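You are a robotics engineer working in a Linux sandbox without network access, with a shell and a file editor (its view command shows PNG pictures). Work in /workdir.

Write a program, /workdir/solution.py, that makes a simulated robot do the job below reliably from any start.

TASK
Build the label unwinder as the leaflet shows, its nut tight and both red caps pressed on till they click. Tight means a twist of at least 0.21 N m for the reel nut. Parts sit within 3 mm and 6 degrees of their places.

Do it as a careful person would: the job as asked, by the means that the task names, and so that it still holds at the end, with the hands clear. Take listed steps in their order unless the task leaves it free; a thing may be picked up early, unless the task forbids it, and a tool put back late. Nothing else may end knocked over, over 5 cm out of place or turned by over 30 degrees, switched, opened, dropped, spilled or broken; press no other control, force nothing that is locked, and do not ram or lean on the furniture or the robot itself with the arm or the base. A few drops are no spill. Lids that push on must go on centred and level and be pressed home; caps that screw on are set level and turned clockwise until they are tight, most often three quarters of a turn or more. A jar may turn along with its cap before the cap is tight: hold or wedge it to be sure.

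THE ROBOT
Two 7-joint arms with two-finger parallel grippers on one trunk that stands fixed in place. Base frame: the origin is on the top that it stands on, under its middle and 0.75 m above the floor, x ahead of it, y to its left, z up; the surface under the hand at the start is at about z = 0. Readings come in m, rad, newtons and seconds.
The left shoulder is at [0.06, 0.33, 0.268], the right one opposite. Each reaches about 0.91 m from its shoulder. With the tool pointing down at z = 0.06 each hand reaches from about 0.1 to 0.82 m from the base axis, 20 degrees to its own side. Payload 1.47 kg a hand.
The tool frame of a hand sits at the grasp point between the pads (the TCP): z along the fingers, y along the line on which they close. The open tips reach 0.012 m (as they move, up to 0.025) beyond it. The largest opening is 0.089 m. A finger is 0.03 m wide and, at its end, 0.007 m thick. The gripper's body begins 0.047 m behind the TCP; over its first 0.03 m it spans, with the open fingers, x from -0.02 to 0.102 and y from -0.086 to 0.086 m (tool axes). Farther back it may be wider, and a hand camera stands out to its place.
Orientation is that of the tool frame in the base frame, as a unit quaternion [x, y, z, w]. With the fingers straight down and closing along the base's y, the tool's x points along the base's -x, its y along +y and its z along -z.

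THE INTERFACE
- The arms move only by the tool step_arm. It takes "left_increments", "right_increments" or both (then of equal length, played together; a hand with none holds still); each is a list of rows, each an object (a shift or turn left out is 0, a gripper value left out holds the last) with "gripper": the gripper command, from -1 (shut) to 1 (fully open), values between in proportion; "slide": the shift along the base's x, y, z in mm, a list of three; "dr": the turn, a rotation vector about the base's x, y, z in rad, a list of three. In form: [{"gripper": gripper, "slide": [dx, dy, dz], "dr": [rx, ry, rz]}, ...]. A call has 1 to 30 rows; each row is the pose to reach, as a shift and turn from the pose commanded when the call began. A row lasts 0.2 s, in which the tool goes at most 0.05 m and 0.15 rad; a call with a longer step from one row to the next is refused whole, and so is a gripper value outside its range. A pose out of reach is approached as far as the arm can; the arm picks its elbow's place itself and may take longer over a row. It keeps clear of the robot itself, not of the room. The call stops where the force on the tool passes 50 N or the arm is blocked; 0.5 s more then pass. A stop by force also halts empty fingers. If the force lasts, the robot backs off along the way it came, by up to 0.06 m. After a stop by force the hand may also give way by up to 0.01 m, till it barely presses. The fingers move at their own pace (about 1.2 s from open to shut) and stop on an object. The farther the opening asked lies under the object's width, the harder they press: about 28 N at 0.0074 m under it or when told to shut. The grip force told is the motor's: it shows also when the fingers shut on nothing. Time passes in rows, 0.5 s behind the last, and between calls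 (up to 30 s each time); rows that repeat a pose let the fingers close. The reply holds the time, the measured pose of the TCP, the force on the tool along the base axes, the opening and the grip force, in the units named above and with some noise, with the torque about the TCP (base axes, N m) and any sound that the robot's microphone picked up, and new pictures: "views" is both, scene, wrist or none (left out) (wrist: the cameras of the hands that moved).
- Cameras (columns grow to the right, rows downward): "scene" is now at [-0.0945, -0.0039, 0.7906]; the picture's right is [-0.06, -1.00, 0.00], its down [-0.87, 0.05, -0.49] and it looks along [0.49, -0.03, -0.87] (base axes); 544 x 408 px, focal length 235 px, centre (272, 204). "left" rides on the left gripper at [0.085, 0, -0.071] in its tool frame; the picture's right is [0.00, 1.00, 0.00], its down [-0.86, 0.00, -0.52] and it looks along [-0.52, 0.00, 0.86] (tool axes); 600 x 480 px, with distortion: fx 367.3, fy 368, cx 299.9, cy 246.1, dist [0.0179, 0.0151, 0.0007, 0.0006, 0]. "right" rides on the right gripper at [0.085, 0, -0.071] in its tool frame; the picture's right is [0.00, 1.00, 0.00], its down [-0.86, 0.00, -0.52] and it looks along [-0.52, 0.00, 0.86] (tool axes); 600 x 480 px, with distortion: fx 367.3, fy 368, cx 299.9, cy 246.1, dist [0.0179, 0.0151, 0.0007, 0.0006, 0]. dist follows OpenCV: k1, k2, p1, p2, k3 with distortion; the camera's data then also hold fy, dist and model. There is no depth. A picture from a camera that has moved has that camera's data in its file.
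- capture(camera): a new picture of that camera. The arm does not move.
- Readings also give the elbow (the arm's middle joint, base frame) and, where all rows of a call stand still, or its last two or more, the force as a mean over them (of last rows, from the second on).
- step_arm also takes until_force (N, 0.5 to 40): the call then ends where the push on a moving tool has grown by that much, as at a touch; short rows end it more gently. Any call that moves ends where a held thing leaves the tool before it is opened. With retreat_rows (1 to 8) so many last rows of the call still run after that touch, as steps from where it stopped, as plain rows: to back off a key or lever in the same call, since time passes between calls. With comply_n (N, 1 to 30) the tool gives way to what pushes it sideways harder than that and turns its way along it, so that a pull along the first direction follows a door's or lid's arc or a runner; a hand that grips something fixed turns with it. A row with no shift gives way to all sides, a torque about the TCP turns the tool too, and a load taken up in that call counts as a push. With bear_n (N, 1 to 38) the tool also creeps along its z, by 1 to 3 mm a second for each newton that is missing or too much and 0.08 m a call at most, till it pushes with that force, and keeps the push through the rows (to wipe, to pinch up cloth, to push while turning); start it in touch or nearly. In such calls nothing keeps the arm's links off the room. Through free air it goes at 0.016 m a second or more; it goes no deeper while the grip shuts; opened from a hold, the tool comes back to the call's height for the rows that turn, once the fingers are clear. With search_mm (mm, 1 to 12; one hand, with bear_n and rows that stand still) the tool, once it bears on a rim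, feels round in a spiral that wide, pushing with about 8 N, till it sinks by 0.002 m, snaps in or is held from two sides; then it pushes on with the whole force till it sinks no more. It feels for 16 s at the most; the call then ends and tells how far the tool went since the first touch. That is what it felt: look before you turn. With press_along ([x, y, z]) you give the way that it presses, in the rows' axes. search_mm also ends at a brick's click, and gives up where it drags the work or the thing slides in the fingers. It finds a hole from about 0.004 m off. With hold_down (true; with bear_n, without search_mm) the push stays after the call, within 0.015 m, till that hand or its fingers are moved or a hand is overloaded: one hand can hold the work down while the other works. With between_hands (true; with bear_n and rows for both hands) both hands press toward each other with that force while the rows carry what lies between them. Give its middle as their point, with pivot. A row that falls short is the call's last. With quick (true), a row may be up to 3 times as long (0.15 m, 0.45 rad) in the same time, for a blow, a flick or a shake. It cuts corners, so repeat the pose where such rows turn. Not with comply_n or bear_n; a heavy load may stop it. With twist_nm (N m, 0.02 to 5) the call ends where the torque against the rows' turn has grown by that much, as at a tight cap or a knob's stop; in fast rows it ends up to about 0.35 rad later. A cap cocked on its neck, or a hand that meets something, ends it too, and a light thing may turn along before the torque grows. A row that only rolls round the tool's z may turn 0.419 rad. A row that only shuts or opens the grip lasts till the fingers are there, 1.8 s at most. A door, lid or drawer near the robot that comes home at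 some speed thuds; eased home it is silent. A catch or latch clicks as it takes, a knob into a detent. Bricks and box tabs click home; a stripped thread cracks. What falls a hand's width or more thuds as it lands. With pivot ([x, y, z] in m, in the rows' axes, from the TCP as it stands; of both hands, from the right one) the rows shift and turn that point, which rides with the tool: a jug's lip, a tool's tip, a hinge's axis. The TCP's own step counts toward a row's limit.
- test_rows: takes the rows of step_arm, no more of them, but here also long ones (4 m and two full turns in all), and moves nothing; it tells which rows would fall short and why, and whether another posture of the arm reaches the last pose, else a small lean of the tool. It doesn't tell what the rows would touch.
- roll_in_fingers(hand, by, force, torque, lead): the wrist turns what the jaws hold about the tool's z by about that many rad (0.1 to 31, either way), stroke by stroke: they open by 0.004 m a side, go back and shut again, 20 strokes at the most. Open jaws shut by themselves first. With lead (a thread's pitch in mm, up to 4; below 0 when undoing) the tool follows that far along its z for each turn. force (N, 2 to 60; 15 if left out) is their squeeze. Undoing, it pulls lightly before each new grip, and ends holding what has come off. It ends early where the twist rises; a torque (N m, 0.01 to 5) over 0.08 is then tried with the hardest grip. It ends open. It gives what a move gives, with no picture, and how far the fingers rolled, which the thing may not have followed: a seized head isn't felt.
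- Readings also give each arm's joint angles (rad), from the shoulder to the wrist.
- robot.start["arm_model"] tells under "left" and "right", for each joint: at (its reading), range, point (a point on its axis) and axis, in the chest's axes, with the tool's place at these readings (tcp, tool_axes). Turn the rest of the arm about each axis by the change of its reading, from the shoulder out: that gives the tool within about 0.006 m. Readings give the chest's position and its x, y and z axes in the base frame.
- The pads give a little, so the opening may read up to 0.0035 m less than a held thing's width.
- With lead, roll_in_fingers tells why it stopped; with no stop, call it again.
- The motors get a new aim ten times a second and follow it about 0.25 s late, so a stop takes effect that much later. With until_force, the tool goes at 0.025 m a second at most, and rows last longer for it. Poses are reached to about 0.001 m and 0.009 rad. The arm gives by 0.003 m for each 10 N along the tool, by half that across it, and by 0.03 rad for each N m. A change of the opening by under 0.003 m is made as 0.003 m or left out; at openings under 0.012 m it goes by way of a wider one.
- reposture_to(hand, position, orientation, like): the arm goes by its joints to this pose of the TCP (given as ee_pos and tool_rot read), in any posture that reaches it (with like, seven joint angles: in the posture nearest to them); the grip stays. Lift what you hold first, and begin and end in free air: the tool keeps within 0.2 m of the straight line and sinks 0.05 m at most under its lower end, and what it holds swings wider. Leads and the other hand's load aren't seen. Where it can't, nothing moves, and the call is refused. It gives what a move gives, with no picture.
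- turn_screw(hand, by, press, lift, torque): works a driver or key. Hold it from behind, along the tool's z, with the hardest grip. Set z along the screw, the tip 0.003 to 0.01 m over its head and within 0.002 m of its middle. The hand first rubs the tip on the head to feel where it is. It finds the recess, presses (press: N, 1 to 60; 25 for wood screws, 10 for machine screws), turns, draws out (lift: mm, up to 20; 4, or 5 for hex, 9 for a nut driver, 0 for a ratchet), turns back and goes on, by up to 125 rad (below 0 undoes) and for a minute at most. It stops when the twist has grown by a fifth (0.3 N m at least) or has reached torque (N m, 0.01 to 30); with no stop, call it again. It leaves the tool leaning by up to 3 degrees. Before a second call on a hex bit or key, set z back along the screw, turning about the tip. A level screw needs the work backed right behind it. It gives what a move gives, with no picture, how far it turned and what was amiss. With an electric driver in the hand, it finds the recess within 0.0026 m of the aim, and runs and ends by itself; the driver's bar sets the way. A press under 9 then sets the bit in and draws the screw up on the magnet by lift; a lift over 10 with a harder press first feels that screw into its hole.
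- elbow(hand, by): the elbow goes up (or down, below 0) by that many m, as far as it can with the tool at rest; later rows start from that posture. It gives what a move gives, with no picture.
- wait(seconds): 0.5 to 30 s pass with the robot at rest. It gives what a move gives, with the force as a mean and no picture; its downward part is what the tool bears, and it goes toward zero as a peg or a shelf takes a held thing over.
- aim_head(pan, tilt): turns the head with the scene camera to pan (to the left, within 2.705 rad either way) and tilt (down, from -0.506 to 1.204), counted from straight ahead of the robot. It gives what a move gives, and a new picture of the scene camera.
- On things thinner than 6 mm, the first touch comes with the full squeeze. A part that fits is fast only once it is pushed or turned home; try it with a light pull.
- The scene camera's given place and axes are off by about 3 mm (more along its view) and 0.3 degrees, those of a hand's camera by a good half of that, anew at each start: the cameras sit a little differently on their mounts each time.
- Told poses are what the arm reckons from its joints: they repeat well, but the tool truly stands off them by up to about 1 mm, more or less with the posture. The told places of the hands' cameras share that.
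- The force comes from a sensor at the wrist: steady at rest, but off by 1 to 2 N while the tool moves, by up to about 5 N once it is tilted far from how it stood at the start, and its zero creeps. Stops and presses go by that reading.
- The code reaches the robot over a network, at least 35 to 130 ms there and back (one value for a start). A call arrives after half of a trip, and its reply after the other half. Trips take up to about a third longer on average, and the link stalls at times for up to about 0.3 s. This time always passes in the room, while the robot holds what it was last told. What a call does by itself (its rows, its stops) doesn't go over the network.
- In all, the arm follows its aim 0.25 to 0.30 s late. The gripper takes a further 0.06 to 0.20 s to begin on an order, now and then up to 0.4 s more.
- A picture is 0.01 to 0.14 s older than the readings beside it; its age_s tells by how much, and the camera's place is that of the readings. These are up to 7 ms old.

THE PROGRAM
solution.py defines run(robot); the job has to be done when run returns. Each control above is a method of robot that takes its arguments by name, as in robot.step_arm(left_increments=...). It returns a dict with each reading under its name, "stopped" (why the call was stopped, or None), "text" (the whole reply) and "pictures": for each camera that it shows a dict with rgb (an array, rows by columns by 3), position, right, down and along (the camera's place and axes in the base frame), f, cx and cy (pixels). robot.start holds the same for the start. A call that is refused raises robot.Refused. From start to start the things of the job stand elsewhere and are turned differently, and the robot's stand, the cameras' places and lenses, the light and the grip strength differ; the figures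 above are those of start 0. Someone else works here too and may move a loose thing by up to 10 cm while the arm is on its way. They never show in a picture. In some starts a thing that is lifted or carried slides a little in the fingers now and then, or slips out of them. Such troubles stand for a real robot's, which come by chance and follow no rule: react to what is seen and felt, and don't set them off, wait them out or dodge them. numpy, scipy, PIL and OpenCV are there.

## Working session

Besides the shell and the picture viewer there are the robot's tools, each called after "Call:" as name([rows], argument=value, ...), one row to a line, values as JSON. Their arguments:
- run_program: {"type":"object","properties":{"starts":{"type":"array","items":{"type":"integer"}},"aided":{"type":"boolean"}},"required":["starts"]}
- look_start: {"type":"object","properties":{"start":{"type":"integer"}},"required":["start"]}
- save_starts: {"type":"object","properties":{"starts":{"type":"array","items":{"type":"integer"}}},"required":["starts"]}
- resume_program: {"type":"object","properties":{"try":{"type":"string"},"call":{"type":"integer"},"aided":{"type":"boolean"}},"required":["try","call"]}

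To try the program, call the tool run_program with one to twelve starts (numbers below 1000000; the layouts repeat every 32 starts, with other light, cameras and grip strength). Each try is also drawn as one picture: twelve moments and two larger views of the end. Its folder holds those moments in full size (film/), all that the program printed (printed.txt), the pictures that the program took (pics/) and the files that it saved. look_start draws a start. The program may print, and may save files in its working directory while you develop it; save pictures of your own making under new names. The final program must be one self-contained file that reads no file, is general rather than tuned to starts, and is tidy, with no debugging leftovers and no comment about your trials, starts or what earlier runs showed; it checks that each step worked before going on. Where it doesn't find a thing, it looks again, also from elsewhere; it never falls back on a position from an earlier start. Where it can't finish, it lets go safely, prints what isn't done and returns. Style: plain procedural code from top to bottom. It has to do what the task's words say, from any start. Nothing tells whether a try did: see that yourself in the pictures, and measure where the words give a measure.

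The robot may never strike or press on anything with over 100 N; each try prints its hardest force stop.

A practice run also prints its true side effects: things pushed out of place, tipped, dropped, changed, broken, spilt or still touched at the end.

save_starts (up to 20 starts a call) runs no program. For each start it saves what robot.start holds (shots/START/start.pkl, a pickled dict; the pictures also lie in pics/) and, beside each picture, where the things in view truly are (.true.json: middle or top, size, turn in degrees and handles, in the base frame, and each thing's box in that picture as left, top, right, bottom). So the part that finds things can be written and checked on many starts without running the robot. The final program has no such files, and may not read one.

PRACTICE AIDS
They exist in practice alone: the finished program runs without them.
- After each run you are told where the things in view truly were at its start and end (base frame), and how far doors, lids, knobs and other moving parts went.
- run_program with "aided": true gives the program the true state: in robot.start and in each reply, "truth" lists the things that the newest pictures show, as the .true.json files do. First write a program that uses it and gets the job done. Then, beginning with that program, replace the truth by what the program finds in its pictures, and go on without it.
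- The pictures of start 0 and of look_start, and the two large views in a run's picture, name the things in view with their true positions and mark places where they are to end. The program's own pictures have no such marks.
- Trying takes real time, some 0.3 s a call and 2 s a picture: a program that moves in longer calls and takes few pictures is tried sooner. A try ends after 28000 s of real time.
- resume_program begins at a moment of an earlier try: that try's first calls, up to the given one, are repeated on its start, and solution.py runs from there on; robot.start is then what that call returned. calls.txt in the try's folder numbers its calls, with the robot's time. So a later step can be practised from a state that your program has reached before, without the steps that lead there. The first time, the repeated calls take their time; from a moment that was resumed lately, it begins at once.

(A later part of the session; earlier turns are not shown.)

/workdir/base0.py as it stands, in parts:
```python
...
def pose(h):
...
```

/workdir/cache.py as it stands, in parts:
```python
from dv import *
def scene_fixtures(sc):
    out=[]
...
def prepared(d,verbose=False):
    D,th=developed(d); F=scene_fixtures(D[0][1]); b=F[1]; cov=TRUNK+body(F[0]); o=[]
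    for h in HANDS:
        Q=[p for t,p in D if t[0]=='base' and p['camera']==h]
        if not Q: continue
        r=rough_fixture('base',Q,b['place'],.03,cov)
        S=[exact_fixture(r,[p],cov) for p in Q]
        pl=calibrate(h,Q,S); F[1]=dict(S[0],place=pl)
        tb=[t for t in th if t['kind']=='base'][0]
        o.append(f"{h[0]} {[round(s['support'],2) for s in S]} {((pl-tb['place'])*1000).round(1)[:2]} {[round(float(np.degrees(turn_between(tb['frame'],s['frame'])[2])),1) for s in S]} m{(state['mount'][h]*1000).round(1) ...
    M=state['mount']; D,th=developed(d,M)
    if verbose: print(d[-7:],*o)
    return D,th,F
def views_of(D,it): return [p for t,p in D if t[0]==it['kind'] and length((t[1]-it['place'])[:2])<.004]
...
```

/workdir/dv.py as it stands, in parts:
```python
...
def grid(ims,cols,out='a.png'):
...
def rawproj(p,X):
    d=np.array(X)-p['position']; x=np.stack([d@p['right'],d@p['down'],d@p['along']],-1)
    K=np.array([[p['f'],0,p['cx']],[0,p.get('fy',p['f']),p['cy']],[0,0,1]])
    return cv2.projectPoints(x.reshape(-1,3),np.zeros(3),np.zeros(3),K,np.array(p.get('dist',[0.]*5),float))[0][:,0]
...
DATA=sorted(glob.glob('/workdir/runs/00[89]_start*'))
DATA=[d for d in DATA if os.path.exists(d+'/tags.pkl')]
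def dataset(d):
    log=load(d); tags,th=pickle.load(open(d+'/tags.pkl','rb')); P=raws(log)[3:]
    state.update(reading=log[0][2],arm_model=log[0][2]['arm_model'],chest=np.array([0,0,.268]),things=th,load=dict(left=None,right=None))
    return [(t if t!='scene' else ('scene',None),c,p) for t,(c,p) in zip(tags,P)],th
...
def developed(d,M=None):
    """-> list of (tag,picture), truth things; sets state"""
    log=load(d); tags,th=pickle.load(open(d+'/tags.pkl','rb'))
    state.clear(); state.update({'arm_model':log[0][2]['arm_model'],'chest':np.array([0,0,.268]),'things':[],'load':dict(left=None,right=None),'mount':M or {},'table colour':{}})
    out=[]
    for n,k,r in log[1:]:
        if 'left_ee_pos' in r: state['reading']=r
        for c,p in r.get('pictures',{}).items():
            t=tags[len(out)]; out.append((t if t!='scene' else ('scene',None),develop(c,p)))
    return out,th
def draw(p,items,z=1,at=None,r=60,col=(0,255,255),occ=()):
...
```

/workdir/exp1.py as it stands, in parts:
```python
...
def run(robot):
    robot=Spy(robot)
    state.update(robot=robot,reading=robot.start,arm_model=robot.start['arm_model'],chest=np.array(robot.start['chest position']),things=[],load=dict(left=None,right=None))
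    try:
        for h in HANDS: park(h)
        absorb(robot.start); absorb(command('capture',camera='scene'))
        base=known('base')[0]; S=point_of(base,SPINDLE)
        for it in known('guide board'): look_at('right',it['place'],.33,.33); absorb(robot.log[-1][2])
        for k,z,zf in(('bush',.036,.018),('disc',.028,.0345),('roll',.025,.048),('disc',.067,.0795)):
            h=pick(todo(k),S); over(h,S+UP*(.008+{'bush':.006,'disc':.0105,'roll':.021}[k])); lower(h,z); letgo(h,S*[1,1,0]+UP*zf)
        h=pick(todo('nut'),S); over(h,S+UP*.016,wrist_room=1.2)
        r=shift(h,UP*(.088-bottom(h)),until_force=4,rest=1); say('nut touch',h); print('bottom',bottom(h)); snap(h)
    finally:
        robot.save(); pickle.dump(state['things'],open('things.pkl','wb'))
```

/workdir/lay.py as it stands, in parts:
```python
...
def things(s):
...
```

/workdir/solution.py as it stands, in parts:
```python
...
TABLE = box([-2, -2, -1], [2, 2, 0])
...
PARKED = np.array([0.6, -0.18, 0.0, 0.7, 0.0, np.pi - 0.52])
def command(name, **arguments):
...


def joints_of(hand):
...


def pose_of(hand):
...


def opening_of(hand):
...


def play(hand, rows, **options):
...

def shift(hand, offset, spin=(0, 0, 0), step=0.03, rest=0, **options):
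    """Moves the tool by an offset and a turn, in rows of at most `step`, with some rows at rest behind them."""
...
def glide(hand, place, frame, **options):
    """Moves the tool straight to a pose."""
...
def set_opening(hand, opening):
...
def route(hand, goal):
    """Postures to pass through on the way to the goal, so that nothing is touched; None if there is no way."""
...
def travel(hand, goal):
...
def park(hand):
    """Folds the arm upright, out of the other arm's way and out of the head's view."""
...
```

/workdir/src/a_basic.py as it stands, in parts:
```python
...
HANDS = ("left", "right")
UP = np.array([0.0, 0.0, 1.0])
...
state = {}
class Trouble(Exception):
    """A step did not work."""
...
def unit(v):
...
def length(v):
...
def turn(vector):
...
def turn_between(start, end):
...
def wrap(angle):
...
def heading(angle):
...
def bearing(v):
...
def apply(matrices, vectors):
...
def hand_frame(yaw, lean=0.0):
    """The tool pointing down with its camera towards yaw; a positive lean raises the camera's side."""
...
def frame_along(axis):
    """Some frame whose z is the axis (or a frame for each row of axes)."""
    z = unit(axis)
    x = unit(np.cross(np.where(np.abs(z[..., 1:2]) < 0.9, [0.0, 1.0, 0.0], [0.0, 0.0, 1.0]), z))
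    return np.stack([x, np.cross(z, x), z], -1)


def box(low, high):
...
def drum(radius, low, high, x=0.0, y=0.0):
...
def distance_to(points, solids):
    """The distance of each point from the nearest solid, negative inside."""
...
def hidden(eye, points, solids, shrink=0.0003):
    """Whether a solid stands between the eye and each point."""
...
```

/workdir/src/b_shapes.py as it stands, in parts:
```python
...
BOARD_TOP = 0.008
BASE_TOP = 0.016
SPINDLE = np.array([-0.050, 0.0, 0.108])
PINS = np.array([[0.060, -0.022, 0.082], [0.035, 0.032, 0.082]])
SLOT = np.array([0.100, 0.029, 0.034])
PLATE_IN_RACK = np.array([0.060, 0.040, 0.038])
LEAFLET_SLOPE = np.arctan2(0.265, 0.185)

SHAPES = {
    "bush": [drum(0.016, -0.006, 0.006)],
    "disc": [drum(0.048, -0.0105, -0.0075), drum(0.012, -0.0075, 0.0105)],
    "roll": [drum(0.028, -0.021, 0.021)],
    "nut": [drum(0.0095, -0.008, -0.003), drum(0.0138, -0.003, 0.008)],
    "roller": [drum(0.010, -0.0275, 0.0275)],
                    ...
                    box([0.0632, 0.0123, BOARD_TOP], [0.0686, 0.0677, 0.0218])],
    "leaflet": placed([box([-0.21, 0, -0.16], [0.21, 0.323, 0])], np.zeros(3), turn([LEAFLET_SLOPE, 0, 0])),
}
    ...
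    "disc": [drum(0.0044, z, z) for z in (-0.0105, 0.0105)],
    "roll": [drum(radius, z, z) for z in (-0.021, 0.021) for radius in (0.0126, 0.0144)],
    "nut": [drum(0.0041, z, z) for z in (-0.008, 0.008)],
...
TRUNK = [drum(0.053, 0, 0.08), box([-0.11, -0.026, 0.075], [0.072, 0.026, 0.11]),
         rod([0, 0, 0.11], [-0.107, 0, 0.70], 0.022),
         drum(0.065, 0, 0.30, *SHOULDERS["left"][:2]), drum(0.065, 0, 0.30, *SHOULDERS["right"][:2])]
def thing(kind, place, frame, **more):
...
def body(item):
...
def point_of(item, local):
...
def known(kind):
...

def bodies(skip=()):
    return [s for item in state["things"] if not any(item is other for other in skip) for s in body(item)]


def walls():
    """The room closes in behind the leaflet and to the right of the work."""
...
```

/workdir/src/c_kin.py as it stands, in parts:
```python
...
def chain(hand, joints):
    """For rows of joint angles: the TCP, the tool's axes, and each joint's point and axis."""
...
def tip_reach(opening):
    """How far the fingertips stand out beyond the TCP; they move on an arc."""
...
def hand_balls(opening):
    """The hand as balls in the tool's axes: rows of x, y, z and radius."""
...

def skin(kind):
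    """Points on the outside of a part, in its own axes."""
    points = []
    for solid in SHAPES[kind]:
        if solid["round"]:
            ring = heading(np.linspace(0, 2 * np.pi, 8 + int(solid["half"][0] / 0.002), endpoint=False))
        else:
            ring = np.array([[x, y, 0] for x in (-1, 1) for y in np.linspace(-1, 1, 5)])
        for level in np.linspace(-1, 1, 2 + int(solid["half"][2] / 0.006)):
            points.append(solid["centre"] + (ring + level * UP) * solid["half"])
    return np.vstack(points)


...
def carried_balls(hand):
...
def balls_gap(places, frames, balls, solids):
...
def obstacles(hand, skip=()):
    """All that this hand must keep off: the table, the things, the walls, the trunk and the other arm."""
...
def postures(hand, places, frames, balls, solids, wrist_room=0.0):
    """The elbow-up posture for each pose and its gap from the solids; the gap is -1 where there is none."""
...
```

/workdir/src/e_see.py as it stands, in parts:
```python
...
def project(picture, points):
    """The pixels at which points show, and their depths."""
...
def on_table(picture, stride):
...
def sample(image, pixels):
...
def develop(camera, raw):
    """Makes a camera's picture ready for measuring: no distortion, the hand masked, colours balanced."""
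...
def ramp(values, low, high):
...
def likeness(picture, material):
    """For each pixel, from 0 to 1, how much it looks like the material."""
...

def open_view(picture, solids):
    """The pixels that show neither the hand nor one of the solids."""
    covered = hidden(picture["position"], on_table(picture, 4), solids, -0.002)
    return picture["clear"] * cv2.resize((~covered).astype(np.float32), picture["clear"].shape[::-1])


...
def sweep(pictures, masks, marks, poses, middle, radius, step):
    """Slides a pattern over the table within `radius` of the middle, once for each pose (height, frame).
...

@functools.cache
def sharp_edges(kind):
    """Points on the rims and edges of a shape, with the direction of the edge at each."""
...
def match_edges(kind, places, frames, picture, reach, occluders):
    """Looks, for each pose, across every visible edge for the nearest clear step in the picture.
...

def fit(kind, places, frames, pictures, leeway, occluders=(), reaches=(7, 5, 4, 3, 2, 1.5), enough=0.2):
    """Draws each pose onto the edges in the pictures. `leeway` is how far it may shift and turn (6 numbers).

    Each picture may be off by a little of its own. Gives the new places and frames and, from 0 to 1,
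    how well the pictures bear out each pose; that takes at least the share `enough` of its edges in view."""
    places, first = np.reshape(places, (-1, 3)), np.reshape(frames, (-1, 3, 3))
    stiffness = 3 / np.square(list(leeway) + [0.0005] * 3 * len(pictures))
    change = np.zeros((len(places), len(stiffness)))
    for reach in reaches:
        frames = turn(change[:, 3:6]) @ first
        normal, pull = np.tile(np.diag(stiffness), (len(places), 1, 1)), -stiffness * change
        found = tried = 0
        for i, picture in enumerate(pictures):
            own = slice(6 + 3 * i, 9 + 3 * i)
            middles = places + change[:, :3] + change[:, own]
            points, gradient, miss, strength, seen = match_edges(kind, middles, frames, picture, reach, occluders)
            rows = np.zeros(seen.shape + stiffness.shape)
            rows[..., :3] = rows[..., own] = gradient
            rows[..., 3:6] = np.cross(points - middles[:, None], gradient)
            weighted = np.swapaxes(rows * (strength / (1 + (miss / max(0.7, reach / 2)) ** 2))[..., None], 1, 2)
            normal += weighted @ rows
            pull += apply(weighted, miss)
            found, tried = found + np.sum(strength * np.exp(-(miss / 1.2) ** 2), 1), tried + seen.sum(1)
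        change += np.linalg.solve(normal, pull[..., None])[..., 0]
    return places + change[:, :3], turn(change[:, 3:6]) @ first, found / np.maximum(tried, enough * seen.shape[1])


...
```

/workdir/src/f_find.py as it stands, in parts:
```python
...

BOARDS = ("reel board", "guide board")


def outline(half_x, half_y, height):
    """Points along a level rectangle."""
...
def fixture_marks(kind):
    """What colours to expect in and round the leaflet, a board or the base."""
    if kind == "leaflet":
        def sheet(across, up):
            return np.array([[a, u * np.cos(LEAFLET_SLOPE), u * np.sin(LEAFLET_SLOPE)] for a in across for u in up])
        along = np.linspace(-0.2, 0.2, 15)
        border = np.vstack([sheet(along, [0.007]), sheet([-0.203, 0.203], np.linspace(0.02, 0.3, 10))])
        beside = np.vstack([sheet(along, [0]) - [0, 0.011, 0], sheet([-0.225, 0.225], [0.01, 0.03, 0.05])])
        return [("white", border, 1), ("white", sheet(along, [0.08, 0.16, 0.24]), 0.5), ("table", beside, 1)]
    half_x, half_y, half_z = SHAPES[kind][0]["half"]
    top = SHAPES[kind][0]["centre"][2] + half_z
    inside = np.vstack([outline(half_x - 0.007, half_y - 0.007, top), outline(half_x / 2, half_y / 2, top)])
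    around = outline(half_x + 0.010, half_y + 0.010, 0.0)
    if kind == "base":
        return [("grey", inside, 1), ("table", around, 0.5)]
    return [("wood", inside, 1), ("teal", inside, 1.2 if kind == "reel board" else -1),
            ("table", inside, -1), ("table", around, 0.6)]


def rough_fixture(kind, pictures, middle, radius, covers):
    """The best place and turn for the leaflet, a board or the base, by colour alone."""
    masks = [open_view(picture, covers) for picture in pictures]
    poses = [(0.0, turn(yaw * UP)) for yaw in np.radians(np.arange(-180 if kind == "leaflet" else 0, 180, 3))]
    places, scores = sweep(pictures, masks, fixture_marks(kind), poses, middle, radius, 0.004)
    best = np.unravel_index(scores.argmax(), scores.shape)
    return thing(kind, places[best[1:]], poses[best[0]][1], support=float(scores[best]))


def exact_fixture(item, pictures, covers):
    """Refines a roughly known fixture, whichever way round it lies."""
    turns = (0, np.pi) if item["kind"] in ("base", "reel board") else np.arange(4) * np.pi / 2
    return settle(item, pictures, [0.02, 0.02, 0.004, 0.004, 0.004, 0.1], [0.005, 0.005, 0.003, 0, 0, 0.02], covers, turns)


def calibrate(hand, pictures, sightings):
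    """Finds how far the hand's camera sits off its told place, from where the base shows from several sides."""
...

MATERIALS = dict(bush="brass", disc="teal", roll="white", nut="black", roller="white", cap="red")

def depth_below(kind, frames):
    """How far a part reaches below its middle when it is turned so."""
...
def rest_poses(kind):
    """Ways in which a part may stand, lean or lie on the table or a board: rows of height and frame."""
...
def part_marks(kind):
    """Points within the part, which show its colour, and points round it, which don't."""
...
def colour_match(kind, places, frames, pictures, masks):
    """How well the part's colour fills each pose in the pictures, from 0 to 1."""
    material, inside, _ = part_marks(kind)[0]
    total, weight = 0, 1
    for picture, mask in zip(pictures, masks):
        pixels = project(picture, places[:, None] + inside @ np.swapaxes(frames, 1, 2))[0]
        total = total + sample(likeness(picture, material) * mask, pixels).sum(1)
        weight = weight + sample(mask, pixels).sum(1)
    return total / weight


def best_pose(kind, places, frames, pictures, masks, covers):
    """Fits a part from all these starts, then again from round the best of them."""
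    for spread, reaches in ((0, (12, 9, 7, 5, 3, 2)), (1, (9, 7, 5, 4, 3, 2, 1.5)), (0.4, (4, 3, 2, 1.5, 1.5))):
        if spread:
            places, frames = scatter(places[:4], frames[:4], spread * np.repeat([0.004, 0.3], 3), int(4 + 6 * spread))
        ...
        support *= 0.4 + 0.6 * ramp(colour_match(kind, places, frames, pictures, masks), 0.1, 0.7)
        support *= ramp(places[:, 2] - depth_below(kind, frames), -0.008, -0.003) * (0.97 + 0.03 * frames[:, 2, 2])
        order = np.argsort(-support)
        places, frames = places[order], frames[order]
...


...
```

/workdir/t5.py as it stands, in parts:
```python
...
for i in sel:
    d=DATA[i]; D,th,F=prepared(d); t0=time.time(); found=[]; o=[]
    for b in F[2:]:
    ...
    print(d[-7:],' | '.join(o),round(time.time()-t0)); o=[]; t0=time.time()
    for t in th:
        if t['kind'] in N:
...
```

View /workdir/a.png

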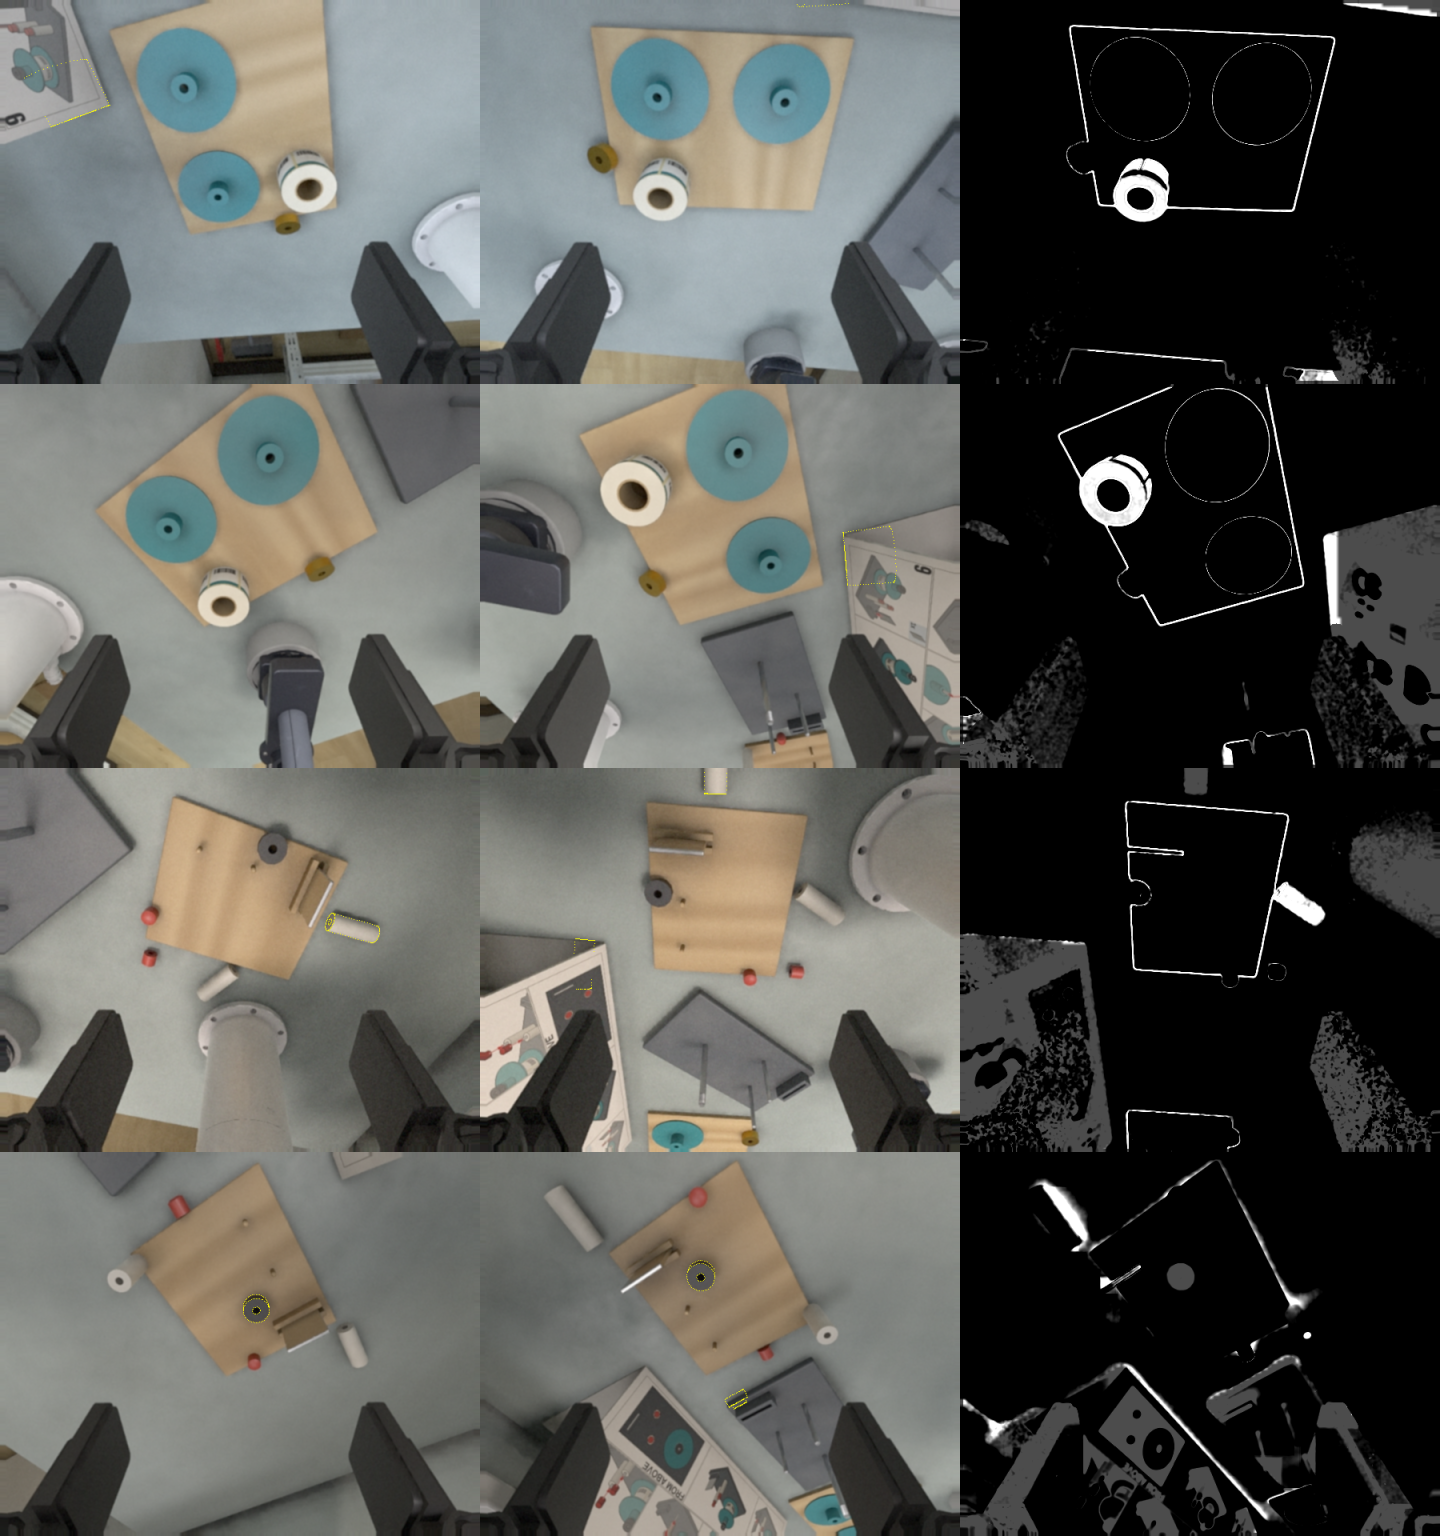

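```bash
cd /workdir && python3 - <<'E'
s=open('src/f_find.py').read()
def rep(a,b):
    global s
    assert a in s,a
    s=s.replace(a,b)
rep("total, weight = 0, 1\n","total = weight = 0\n")
rep("return total / weight","return total / np.maximum(weight, 0.8 * len(inside))")
rep('''        support *= ramp(places[:, 2] - depth_below(kind, frames), -0.008, -0.003) * (0.97 + 0.03 * frames[:, 2, 2])
''','''        room = distance_to(places[:, None] + skin(kind) @ np.swapaxes(frames, 1, 2), [TABLE] + covers).min(1)
        support *= ramp(room, -0.008, -0.003) * (0.97 + 0.03 * frames[:, 2, 2])
''')
rep('''    turns = (0, np.pi) if item["kind"] in ("base", "reel board") else np.arange(4) * np.pi / 2
''','''    turns = np.pi * np.array({"leaflet": [0], "guide board": [0, 0.5, 1, 1.5]}.get(item["kind"], [0, 1]))
''')
open('src/f_find.py','w').write(s)
s=open('src/e_see.py').read()
rep("on_table(picture, 4), solids, -0.002)","on_table(picture, 4), solids, -0.004)")
open('src/e_see.py','w').write(s)
E
cat > t7.py <<'E'
from dims import *
from cache import *
sets=[];ims=[]
for d in DATA:
    D,th,F=prepared(d); tr=[t for t in th if t['kind']=='leaflet'][0]
    P=[p for t,p in D if t[0] in('base',)+BOARDS]
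    it=exact_fixture(F[0],P,body(F[1])); i2=exact_fixture(F[0],[D[0][1]],body(F[1]))
    e=lambda it:f"{it['support']:.2f} {((it['place']-tr['place'])@tr['frame']*1000).round(0)} {np.degrees(turn_between(tr['frame'],it['frame'])[2]):.1f}d"
    print(d[-7:],e(F[0]),'| hand',e(it),'| scene',e(i2))
    if len(ims)<6: ims+=[draw(p,[it]) for p in P[2:4]]
grid(ims,3)
E
python3 t7.py
```

```text
_start0 2.40 [10.  6.  0.] 0.0d | hand 0.52 [8. 3. 3.] 0.2d | scene 0.56 [-2. -4. -5.] -5.2d
start26 2.34 [ 2. -2.  0.] -1.0d | hand 0.55 [0. 1. 5.] 0.1d | scene 0.51 [ 5. -3. -7.] -0.3d
start48 2.36 [-2.  2.  0.] -1.0d | hand 0.65 [-6. -0.  6.] 0.5d | scene 0.53 [  4.   7. -12.] 0.0d
start68 2.41 [2. 9. 0.] -1.0d | hand 0.53 [-4.  6.  0.] 0.0d | scene 0.53 [-11.  -6.   0.] -5.1d
start69 2.41 [8. 4. 0.] 0.0d | hand 0.54 [ 4. -0.  6.] 0.1d | scene 0.48 [ 11.   9. -12.] 0.2d
start75 2.34 [-0.  9.  0.] -1.0d | hand 0.53 [1. 1. 6.] -0.4d | scene 0.50 [-1.  7. -1.] -0.9d
start76 2.31 [-7. -5.  0.] -2.0d | hand 0.42 [ 2. -0.  7.] -1.1d | scene 0.56 [ -9. -12.   5.] -3.4d
start84 2.42 [2. 3. 0.] -1.0d | hand 0.65 [5. 0. 5.] 0.1d | scene 0.51 [-4. -3.  3.] -2.2d
start85 2.40 [-2.  8.  0.] -1.0d | hand 0.53 [0. 1. 4.] -0.5d | scene 0.43 [2. 4. 8.] -0.6d
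start86 2.23 [ 7. -2.  0.] 0.0d | hand 0.60 [11.  0.  6.] 0.4d | scene 0.60 [-2. -7. -9.] -3.7d
start89 2.35 [-1. 14.  0.] -2.0d | hand 0.45 [ 2.  8. -3.] -0.6d | scene 0.47 [-2. 10.  7.] -1.1d
start92 2.33 [11.  4.  0.] -2.0d | hand 0.46 [13. -0.  1.] -0.8d | scene 0.40 [12.  7.  5.] -5.1d
start95 2.41 [ 0. 10.  0.] -1.0d | hand 0.44 [2. 6. 5.] -0.0d | scene 0.45 [-2.  7.  0.] -0.8d
```

View /workdir/a.png

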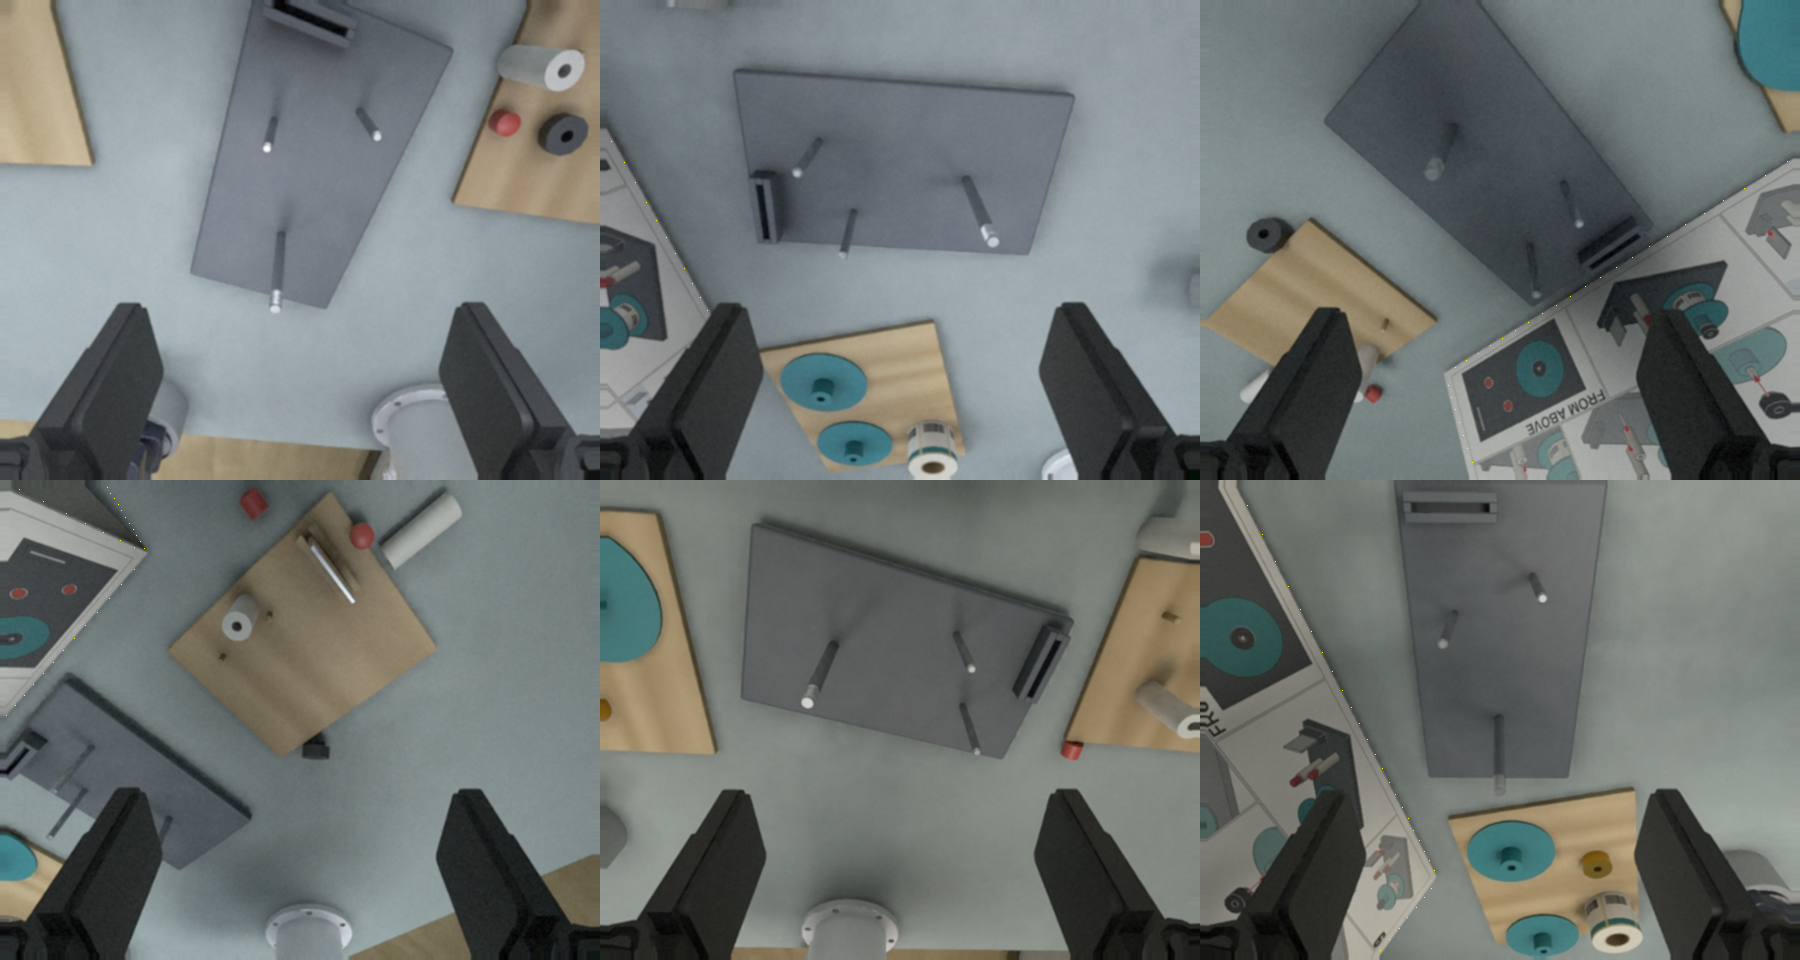

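```bash
cd /workdir && python3 - <<'E'
s=open('src/b_shapes.py').read()
def rep(a,b):
    global s
    assert a in s,a
    s=s.replace(a,b)
rep("[0.21, 0.323, 0])], np.zeros(3), turn","[0.21, 0.32, 0])], 0.0055 * UP, turn")
open('src/b_shapes.py','w').write(s)
s=open('src/f_find.py').read()
rep("""            return np.array([[a, u * np.cos(LEAFLET_SLOPE), u * np.sin(LEAFLET_SLOPE)] for a in across for u in up])""",
"""            return np.array([[a, u, 0] for a in across for u in up]) @ SHAPES[kind][0]["frame"].T + 0.0055 * UP""")
rep("sheet(along, [0]) - [0, 0.011, 0], sheet([-0.225, 0.225], [0.01, 0.03, 0.05])","sheet(along, [0]) - [0, 0.009, 0], sheet([-0.218, 0.218], [0.005, 0.02, 0.035, 0.05])")
open('src/f_find.py','w').write(s)
s=open('cache.py').read()
rep("    if verbose:","""    P=[p for t,p in D if t[0] in('base',)+BOARDS]
    F[0]=exact_fixture(rough_fixture('leaflet',P+[D[0][1]],F[0]['place'],.03,TRUNK),P,body(F[1])); tr=[t for t in th if t['kind']=='leaflet'][0]
    o=[((F[0]['place']-tr['place'])@tr['frame']*1000).round(0)]
    if verbose:""")
open('cache.py','w').write(s)
E
sed -i "s/D,th,F=prepared(d); t0/D,th,F=prepared(d,True); t0/; s/^    for t in th:/    for t in th[:0]:/" t5.py
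export OMP_NUM_THREADS=1 OPENBLAS_NUM_THREADS=1; python3 t5.py 0 1 2 3 4 5 6 > o1.txt 2>&1 & python3 t5.py 7 8 9 10 11 12 > o2.txt 2>&1; wait; cat o1.txt o2.txt | sed -E 's/\/[0-3]mm\/[0-9]+[+-][0-4]( |$)/ /g' | grep -v close
```

```text
_start0 [-1.  1. -0.]
_start0 disc 0.83 0.85 (0.34) | roll 0.64 (0.30) | bush 0.87 (0.35) | cap 0.92 0.94 (0.38) | roller 0.84 0.83 (0.33) | nut 0.93 (0.35) 37
start26 [-1.  1.  1.]
start26 cap 0.87 0.83/2mm/87+6 (0.35) | roller 0.87 0.73/7mm/90-4! (0.34) | nut 0.71 (0.63) 15
start48 [-8. -0.  0.]
start48 disc 0.79 0.85 (0.34) | roll 0.66 (0.31) | bush 0.90 (0.36) | cap 0.95/3mm/0+1! 0.68 (0.38) | roller 0.88 0.80 (0.29) | nut 0.93 (0.35) 38
start68 [-2.  0.  1.]
start68 disc 0.85 0.87 (0.35) | roll 0.63 (0.27) | bush 0.88 (0.35) | cap 0.93 0.86 (0.37) | roller 0.83 0.84 (0.34) | nut 0.67 (0.28) 45
start69 [ 0. -1.  2.]
start69 disc 0.86 0.84 (0.35) | roll 0.64 (0.23) | bush 0.91 (0.36) | cap 0.91 0.92 (0.37) | roller 0.77 0.78 (0.32) | nut 0.64 (0.44) 45
start75 [0. 0. 2.]
start75 disc 0.80 0.83 (0.15) | roll 0.71 (0.29) | bush 0.88 (0.35) | cap 0.94 0.90 (0.37) | roller 0.87 0.87 (0.35) | nut 0.81 (0.33) 32
start76 [2. 1. 1.]
start76 disc 0.83 0.83 (0.33) | roll 0.76 (0.31) | bush 0.89 (0.35) | cap 0.88/3mm/90+1! 0.93 (0.37) | roller 0.79 0.63 (0.25) | nut 0.87 (0.48) 34
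start84 [ 3.  0. -0.]
start84 disc 0.75 0.79 (0.31) | roll 0.65 (0.19) | bush 0.82 (0.33) | cap 0.87 0.87 (0.35) | roller 0.76/3mm/80-9! 0.76 (0.31) | nut 0.77 (0.49) 39
start85 [ 0. -2.  4.]
start85 disc 0.84 0.84 (0.34) | roll 0.63 (0.26) | bush 0.87/3mm/23+0! (0.35) | cap 0.93 0.89 (0.37) | roller 0.84 0.83 (0.33) | nut 0.91 (0.36) 39
start86 [0. 0. 1.]
start86 disc 0.88 0.88 (0.36) | roll 0.65 (0.29) | bush 0.94 (0.38) | cap 0.91 0.78/1mm/0+5 (0.36) | roller 0.74 0.79 (0.31) | nut 0.85 (0.30) 40
start89 [-1.  0.  3.]
start89 disc 0.86 0.86 (0.34) | roll 0.66 (0.26) | bush 0.83 (0.33) | cap 0.91 0.70 (0.36) | roller 0.82 0.78 (0.33) | nut 0.92 (0.36) 39
start92 [-1. -1.  2.]
start92 disc 0.85 0.85 (0.34) | roll 0.65 (0.29) | bush 0.93 (0.37) | cap 0.86 0.74 (0.34) | roller 0.85 0.77 (0.34) | nut 0.94 (0.24) 38
start95 [-6. -1.  0.]
start95 disc 0.81 0.88 (0.35) | roll 0.66 (0.30) | bush 0.89 (0.36) | cap 0.90 0.90 (0.36) | roller 0.83 0.69 (0.18) | nut 0.70 (0.34) 42
```

```bash
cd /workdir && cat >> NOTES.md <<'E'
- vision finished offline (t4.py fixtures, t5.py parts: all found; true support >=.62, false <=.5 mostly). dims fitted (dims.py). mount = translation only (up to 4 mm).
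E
python3 - <<'E'
def edit(path,*pairs):
    s=open(path).read()
    for a,b in pairs:
        assert a in s,a
        s=s.replace(a,b)
    open(path,'w').write(s)
s=open('src/e_see.py').read()
s=s[:s.index('def fit(')]+'''def fit(kind, places, frames, pictures, leeway, occluders, reaches, nudges=0.0, enough=0.2):
    """Draws each pose, from a start that is nudged off it, onto the edges in the pictures.

    Leeway and nudges are six numbers: a shift and a turn. Each picture may be off by a little of its own.
    Gives the new places and frames and, from 0 to 1, how well the pictures bear out each pose;
    that takes at least the share `enough` of its edges in view."""
    places, first = np.reshape(places, (-1, 3)), np.reshape(frames, (-1, 3, 3))
    stiffness = 3 / np.square(list(leeway) + [0.0005] * 3 * len(pictures))
    change = np.zeros((len(places), len(stiffness)))
    change[:, :6] = nudges
    for reach in reaches:
        frames = turn(change[:, 3:6]) @ first
        normal, pull = np.tile(np.diag(stiffness), (len(places), 1, 1)), -stiffness * change
        found = tried = 0
        for i, picture in enumerate(pictures):
            own = slice(6 + 3 * i, 9 + 3 * i)
            middles = places + change[:, :3] + change[:, own]
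            points, gradient, miss, strength, seen = match_edges(kind, middles, frames, picture, reach, occluders)
            rows = np.zeros(seen.shape + stiffness.shape)
            rows[..., :3] = rows[..., own] = gradient
            rows[..., 3:6] = np.cross(points - middles[:, None], gradient)
            weighted = np.swapaxes(rows * (strength / (1 + (miss / max(0.7, reach / 2)) ** 2))[..., None], 1, 2)
            normal += weighted @ rows
            pull += apply(weighted, miss)
            found, tried = found + np.sum(strength * np.exp(-(miss / 1.2) ** 2), 1), tried + seen.sum(1)
        change += np.linalg.solve(normal, pull[..., None])[..., 0]
    shifts = change[:, :3] + change[:, 6:].reshape(len(places), -1, 3).mean(1)
    return places + shifts, turn(change[:, 3:6]) @ first, found / np.maximum(tried, enough * seen.shape[1])


def scatter(spread, count):
    """Nudges of up to `spread`; the first is none."""
    return np.random.default_rng(0).uniform(-1, 1, (count, 6)) * spread * (np.arange(count) > 0)[:, None]


def settle(item, pictures, leeway, spread, occluders, turns=(0,), count=12):
    """Fits a thing from many starts round its supposed pose, and gives it with the pose that suits best."""
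    frames = np.repeat(item["frame"] @ turn(np.outer(turns, UP)), count, 0)
    places, frames, support = fit(item["kind"], [item["place"]] * len(frames), frames, pictures, leeway, occluders,
                                  (8, 6, 4, 3, 2, 1.5, 1.5, 1.5), np.tile(scatter(spread, count), (len(turns), 1)))
    best = support.argmax()
    return dict(item, place=places[best], frame=frames[best], support=float(support[best]))
'''
open('src/e_see.py','w').write(s)
s=open('src/f_find.py').read()
s=s[:s.index('def best_pose')]+'''def best_pose(kind, places, frames, pictures, masks, solids):
    """Fits a part from all these starts, then again from round the best of them."""
    nudges = 0.0
    for spread, count, reaches in ((0, 0, (12, 9, 7, 5, 3, 2)), (1, 10, (9, 7, 5, 4, 3, 2, 1.5)), (0.4, 4, (4, 3, 2, 1.5))):
        if count:
            places, frames = np.repeat(places[:4], count, 0), np.repeat(frames[:4], count, 0)
            nudges = np.tile(scatter(spread * np.repeat([0.004, 0.3], 3), count), (len(places) // count, 1))
        places, frames, support = fit(kind, places, frames, pictures, [0.01, 0.01, 0.004, 0.5, 0.5, 0.5],
                                      solids, reaches, nudges, 0.6)
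        support *= 0.4 + 0.6 * ramp(colour_match(kind, places, frames, pictures, masks), 0.1, 0.7)
        room = distance_to(places[:, None] + skin(kind) @ np.swapaxes(frames, 1, 2), [TABLE] + solids).min(1)
        support *= ramp(room, -0.008, -0.003) * (0.97 + 0.03 * frames[:, 2, 2])
        order = np.argsort(-support)
        places, frames = places[order], frames[order]
        if support.max() > 0.8:
            break
    return thing(kind, places[0], frames[0], support=float(support.max()))


def find_part(kind, pictures, middle, radius, skip=()):
    """The likeliest pose of a further such part within `radius` of the middle, with its support from 0 to 1."""
    alike = [item for item in others(skip) if MATERIALS.get(item["kind"]) == MATERIALS[kind] or item["kind"] == "leaflet"]
    masks = [open_view(picture, TRUNK + [solid for item in alike for solid in body(item)]) for picture in pictures]
    solids = covers(skip, middle, radius + 0.15)
    poses = rest_poses(kind)
    heights, frames = map(np.array, zip(*poses))
    places, scores = sweep(pictures, masks, part_marks(kind), poses, middle, radius, 0.003)
    places, scores = places.reshape(-1, 3), scores.reshape(len(poses), -1)
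    promise, best = scores.max(0), thing(kind, middle, np.eye(3), support=0.0)
    for _ in range(6):
        if best["support"] > 0.68 or promise.max() < max(0.12, 0.4 * scores.max()):
            break
        apart = length(places - places[promise.argmax()])
        near = np.flatnonzero(apart < 0.012)
        marks = scores[:, near].max(1)
        chosen = np.arange(0, len(poses), 2) + marks.reshape(-1, 2).argmax(1)
        chosen = np.union1d(chosen[marks[chosen] > marks.max() - 0.3], [0, 1])
        starts = places[near[scores[chosen][:, near].argmax(1)]] + heights[chosen, None] * UP
        best = max(best, best_pose(kind, starts, frames[chosen], pictures, masks, solids), key=lambda t: t["support"])
        promise[apart < 0.02] = 0
    return at_rest(best)


def at_rest(item):
    """Tidies a part's pose: a part with like ends has its axis upward, and one that is all but upright stands so."""
    axis = item["frame"][:, 2]
    if item["kind"] in ("bush", "roller") and axis[2] < 0:
        axis = -axis
    place = item["place"].copy()
    if axis[2] > np.cos(0.04):
        axis = UP
        floors = np.array([0, BOARD_TOP, BASE_TOP]) + depth_below(item["kind"], np.eye(3))
        nearest = floors[np.abs(floors - place[2]).argmin()]
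        place[2] = nearest if abs(nearest - place[2]) < 0.003 else place[2]
    return dict(item, place=place, frame=frame_along(axis))
'''
s=s.replace('''def exact_fixture(item, pictures, covers):''','''def exact_fixture(item, pictures, solids):''').replace("0, 0, 0.02], covers, turns)","0, 0, 0.02], solids, turns)").replace("middle, radius, covers):\n    \"\"\"The best place","middle, radius, solids):\n    \"\"\"The best place").replace("open_view(picture, covers)","open_view(picture, solids)")
s=s.replace('roller="white", cap="red")','roller="white", cap="red", base="black")').replace('BOARDS = ("reel board", "guide board")\n\n\n','')
open('src/f_find.py','w').write(s)
edit('src/b_shapes.py',
('[drum(radius, z, z) for z in (-0.021, 0.021) for radius in (0.0126, 0.0144)]','[drum(0.0126, z, z) for z in (-0.021, 0.021)]'),
('''def bodies(skip=()):
    return [s for item in state["things"] if not any(item is other for other in skip) for s in body(item)]
''','''def others(skip):
    return [item for item in state["things"] if not any(item is other for other in skip)]


def bodies(skip=()):
    return [solid for item in others(skip) for solid in body(item)]


def within(solids, middle, radius):
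    return [solid for solid in solids if distance_to(middle, [solid]) < radius]


def covers(skip, middle, radius):
    """The solids round a place that may stand in front of something: all but the flat boards."""
    standing = [solid for item in others(skip) for solid in body(item)[item["kind"] in BOARDS:]]
    return within(standing + TRUNK, middle, radius)
'''),
('SHAPES = {','BOARDS = ("reel board", "guide board")\n\nSHAPES = {'))
edit('src/a_basic.py',
('''    """Some frame whose z is the axis (or a frame for each row of axes)."""
    z = unit(axis)
    x = unit(np.cross(np.where(np.abs(z[..., 1:2]) < 0.9, [0.0, 1.0, 0.0], [0.0, 0.0, 1.0]), z))
    return np.stack([x, np.cross(z, x), z], -1)''','''    """A frame whose z is the axis and whose y is level (or a frame for each row of axes)."""
    z = unit(axis)
    y = heading(bearing(z) + np.pi / 2)
    return np.stack([np.cross(y, z), y, z], -1)'''))
edit('src/c_kin.py',('def skin(kind):','@functools.cache\ndef skin(kind):'))
E
cat > src/g_look.py <<'E'


# ---------------------------------------------------------------- looking

CAMERA = np.array([0.085, 0.0, -0.071])
WIDE_VIEW = (0.33, 0.33)
BASE_VIEW = (0.26, 0.4)
CLOSE_VIEW = (0.18, 0.5)
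BOARD_PARTS = {"reel board": ("disc", "disc", "roll", "bush"), "guide board": ("cap", "cap", "roller", "roller", "nut")}


def snap(camera):
    return develop(camera, command("capture", camera=camera)["pictures"][camera])


def viewpoints(hand, target, distance, slant, skip=()):
    """Postures from which the hand's camera sees the target, `slant` off the tool's z; each with its cost."""
    options = [(yaw, lean, stretch) for yaw in np.arange(24) * np.pi / 12
               for lean in (0, 0.25, -0.25) for stretch in (1, 1.25, 1.6)]
    frames = np.array([hand_frame(yaw, lean) for yaw, lean, _ in options])
    _, leans, stretches = np.transpose(options)
    sights = frames @ [-np.sin(slant), 0, np.cos(slant)]
    eyes = target - distance * stretches[:, None] * sights
    joints, gaps = postures(hand, eyes - frames @ CAMERA, frames, carried_balls(hand), obstacles(hand))
    costs = 2 * np.abs(leans) + 2.5 * (stretches - 1) + 0.12 * np.abs(joints - joints_of(hand)).max(1)
    around = target + np.vstack([np.zeros(3), 0.008 * heading(np.arange(4) * np.pi / 2)])
    costs += 3 * hidden(eyes[:, None], around, covers(skip, target, 0.3)).mean(1)
    return joints, sights, np.where(gaps > 0.015, costs, np.inf)


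def views(hand, target, view, count, skip=()):
    """Takes pictures of the target from sides that lie well apart."""
    pictures = []
    while len(pictures) < count:
        joints, sights, costs = viewpoints(hand, target, *view, skip)
        for picture in pictures:
            apart = length(sights - unit(target - picture["position"]))
            costs = costs + 4 * np.maximum(0, 1 - apart / (1.5 * np.sin(view[1])))
        goal = next((joints[i] for i in np.argsort(costs)[:20] if np.isfinite(costs[i]) and route(hand, joints[i])), None)
        if goal is None:
            raise Trouble(f"the {hand} hand finds no place to look from")
        travel(hand, goal)
        pictures.append(snap(hand))
    return pictures


def viewer(target, view):
    """The hand that has the better choice of views of the target; it is made ready."""
    choice = {hand: np.sum(viewpoints(hand, target, *view)[2] < 1.2) * (1.5 if hand == state["active"] else 1)
              for hand in HANDS}
    return use(max(choice, key=choice.get))


def use(hand):
    """Gives the table to this hand; the first time, its camera is measured against the base."""
    park(HANDS[hand == "left"])
    state["active"] = hand
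    if hand not in state["mount"]:
        find_base(hand, 0.04)
    return hand


def move_base(place, frame):
    """Notes where the base stands, and with it all that is fitted to it."""
    frame = turn(bearing(frame[:, 0]) * UP)
    base = known("base")[0]
    base.update(place=place * [1, 1, 0], frame=frame)
    for item in state["things"]:
        if "seat" in item:
            item.update(place=point_of(base, item["seat"]), frame=frame)


def find_base(hand, radius):
    """Finds the base within `radius` of its last place, from three sides."""
    base = known("base")[0]
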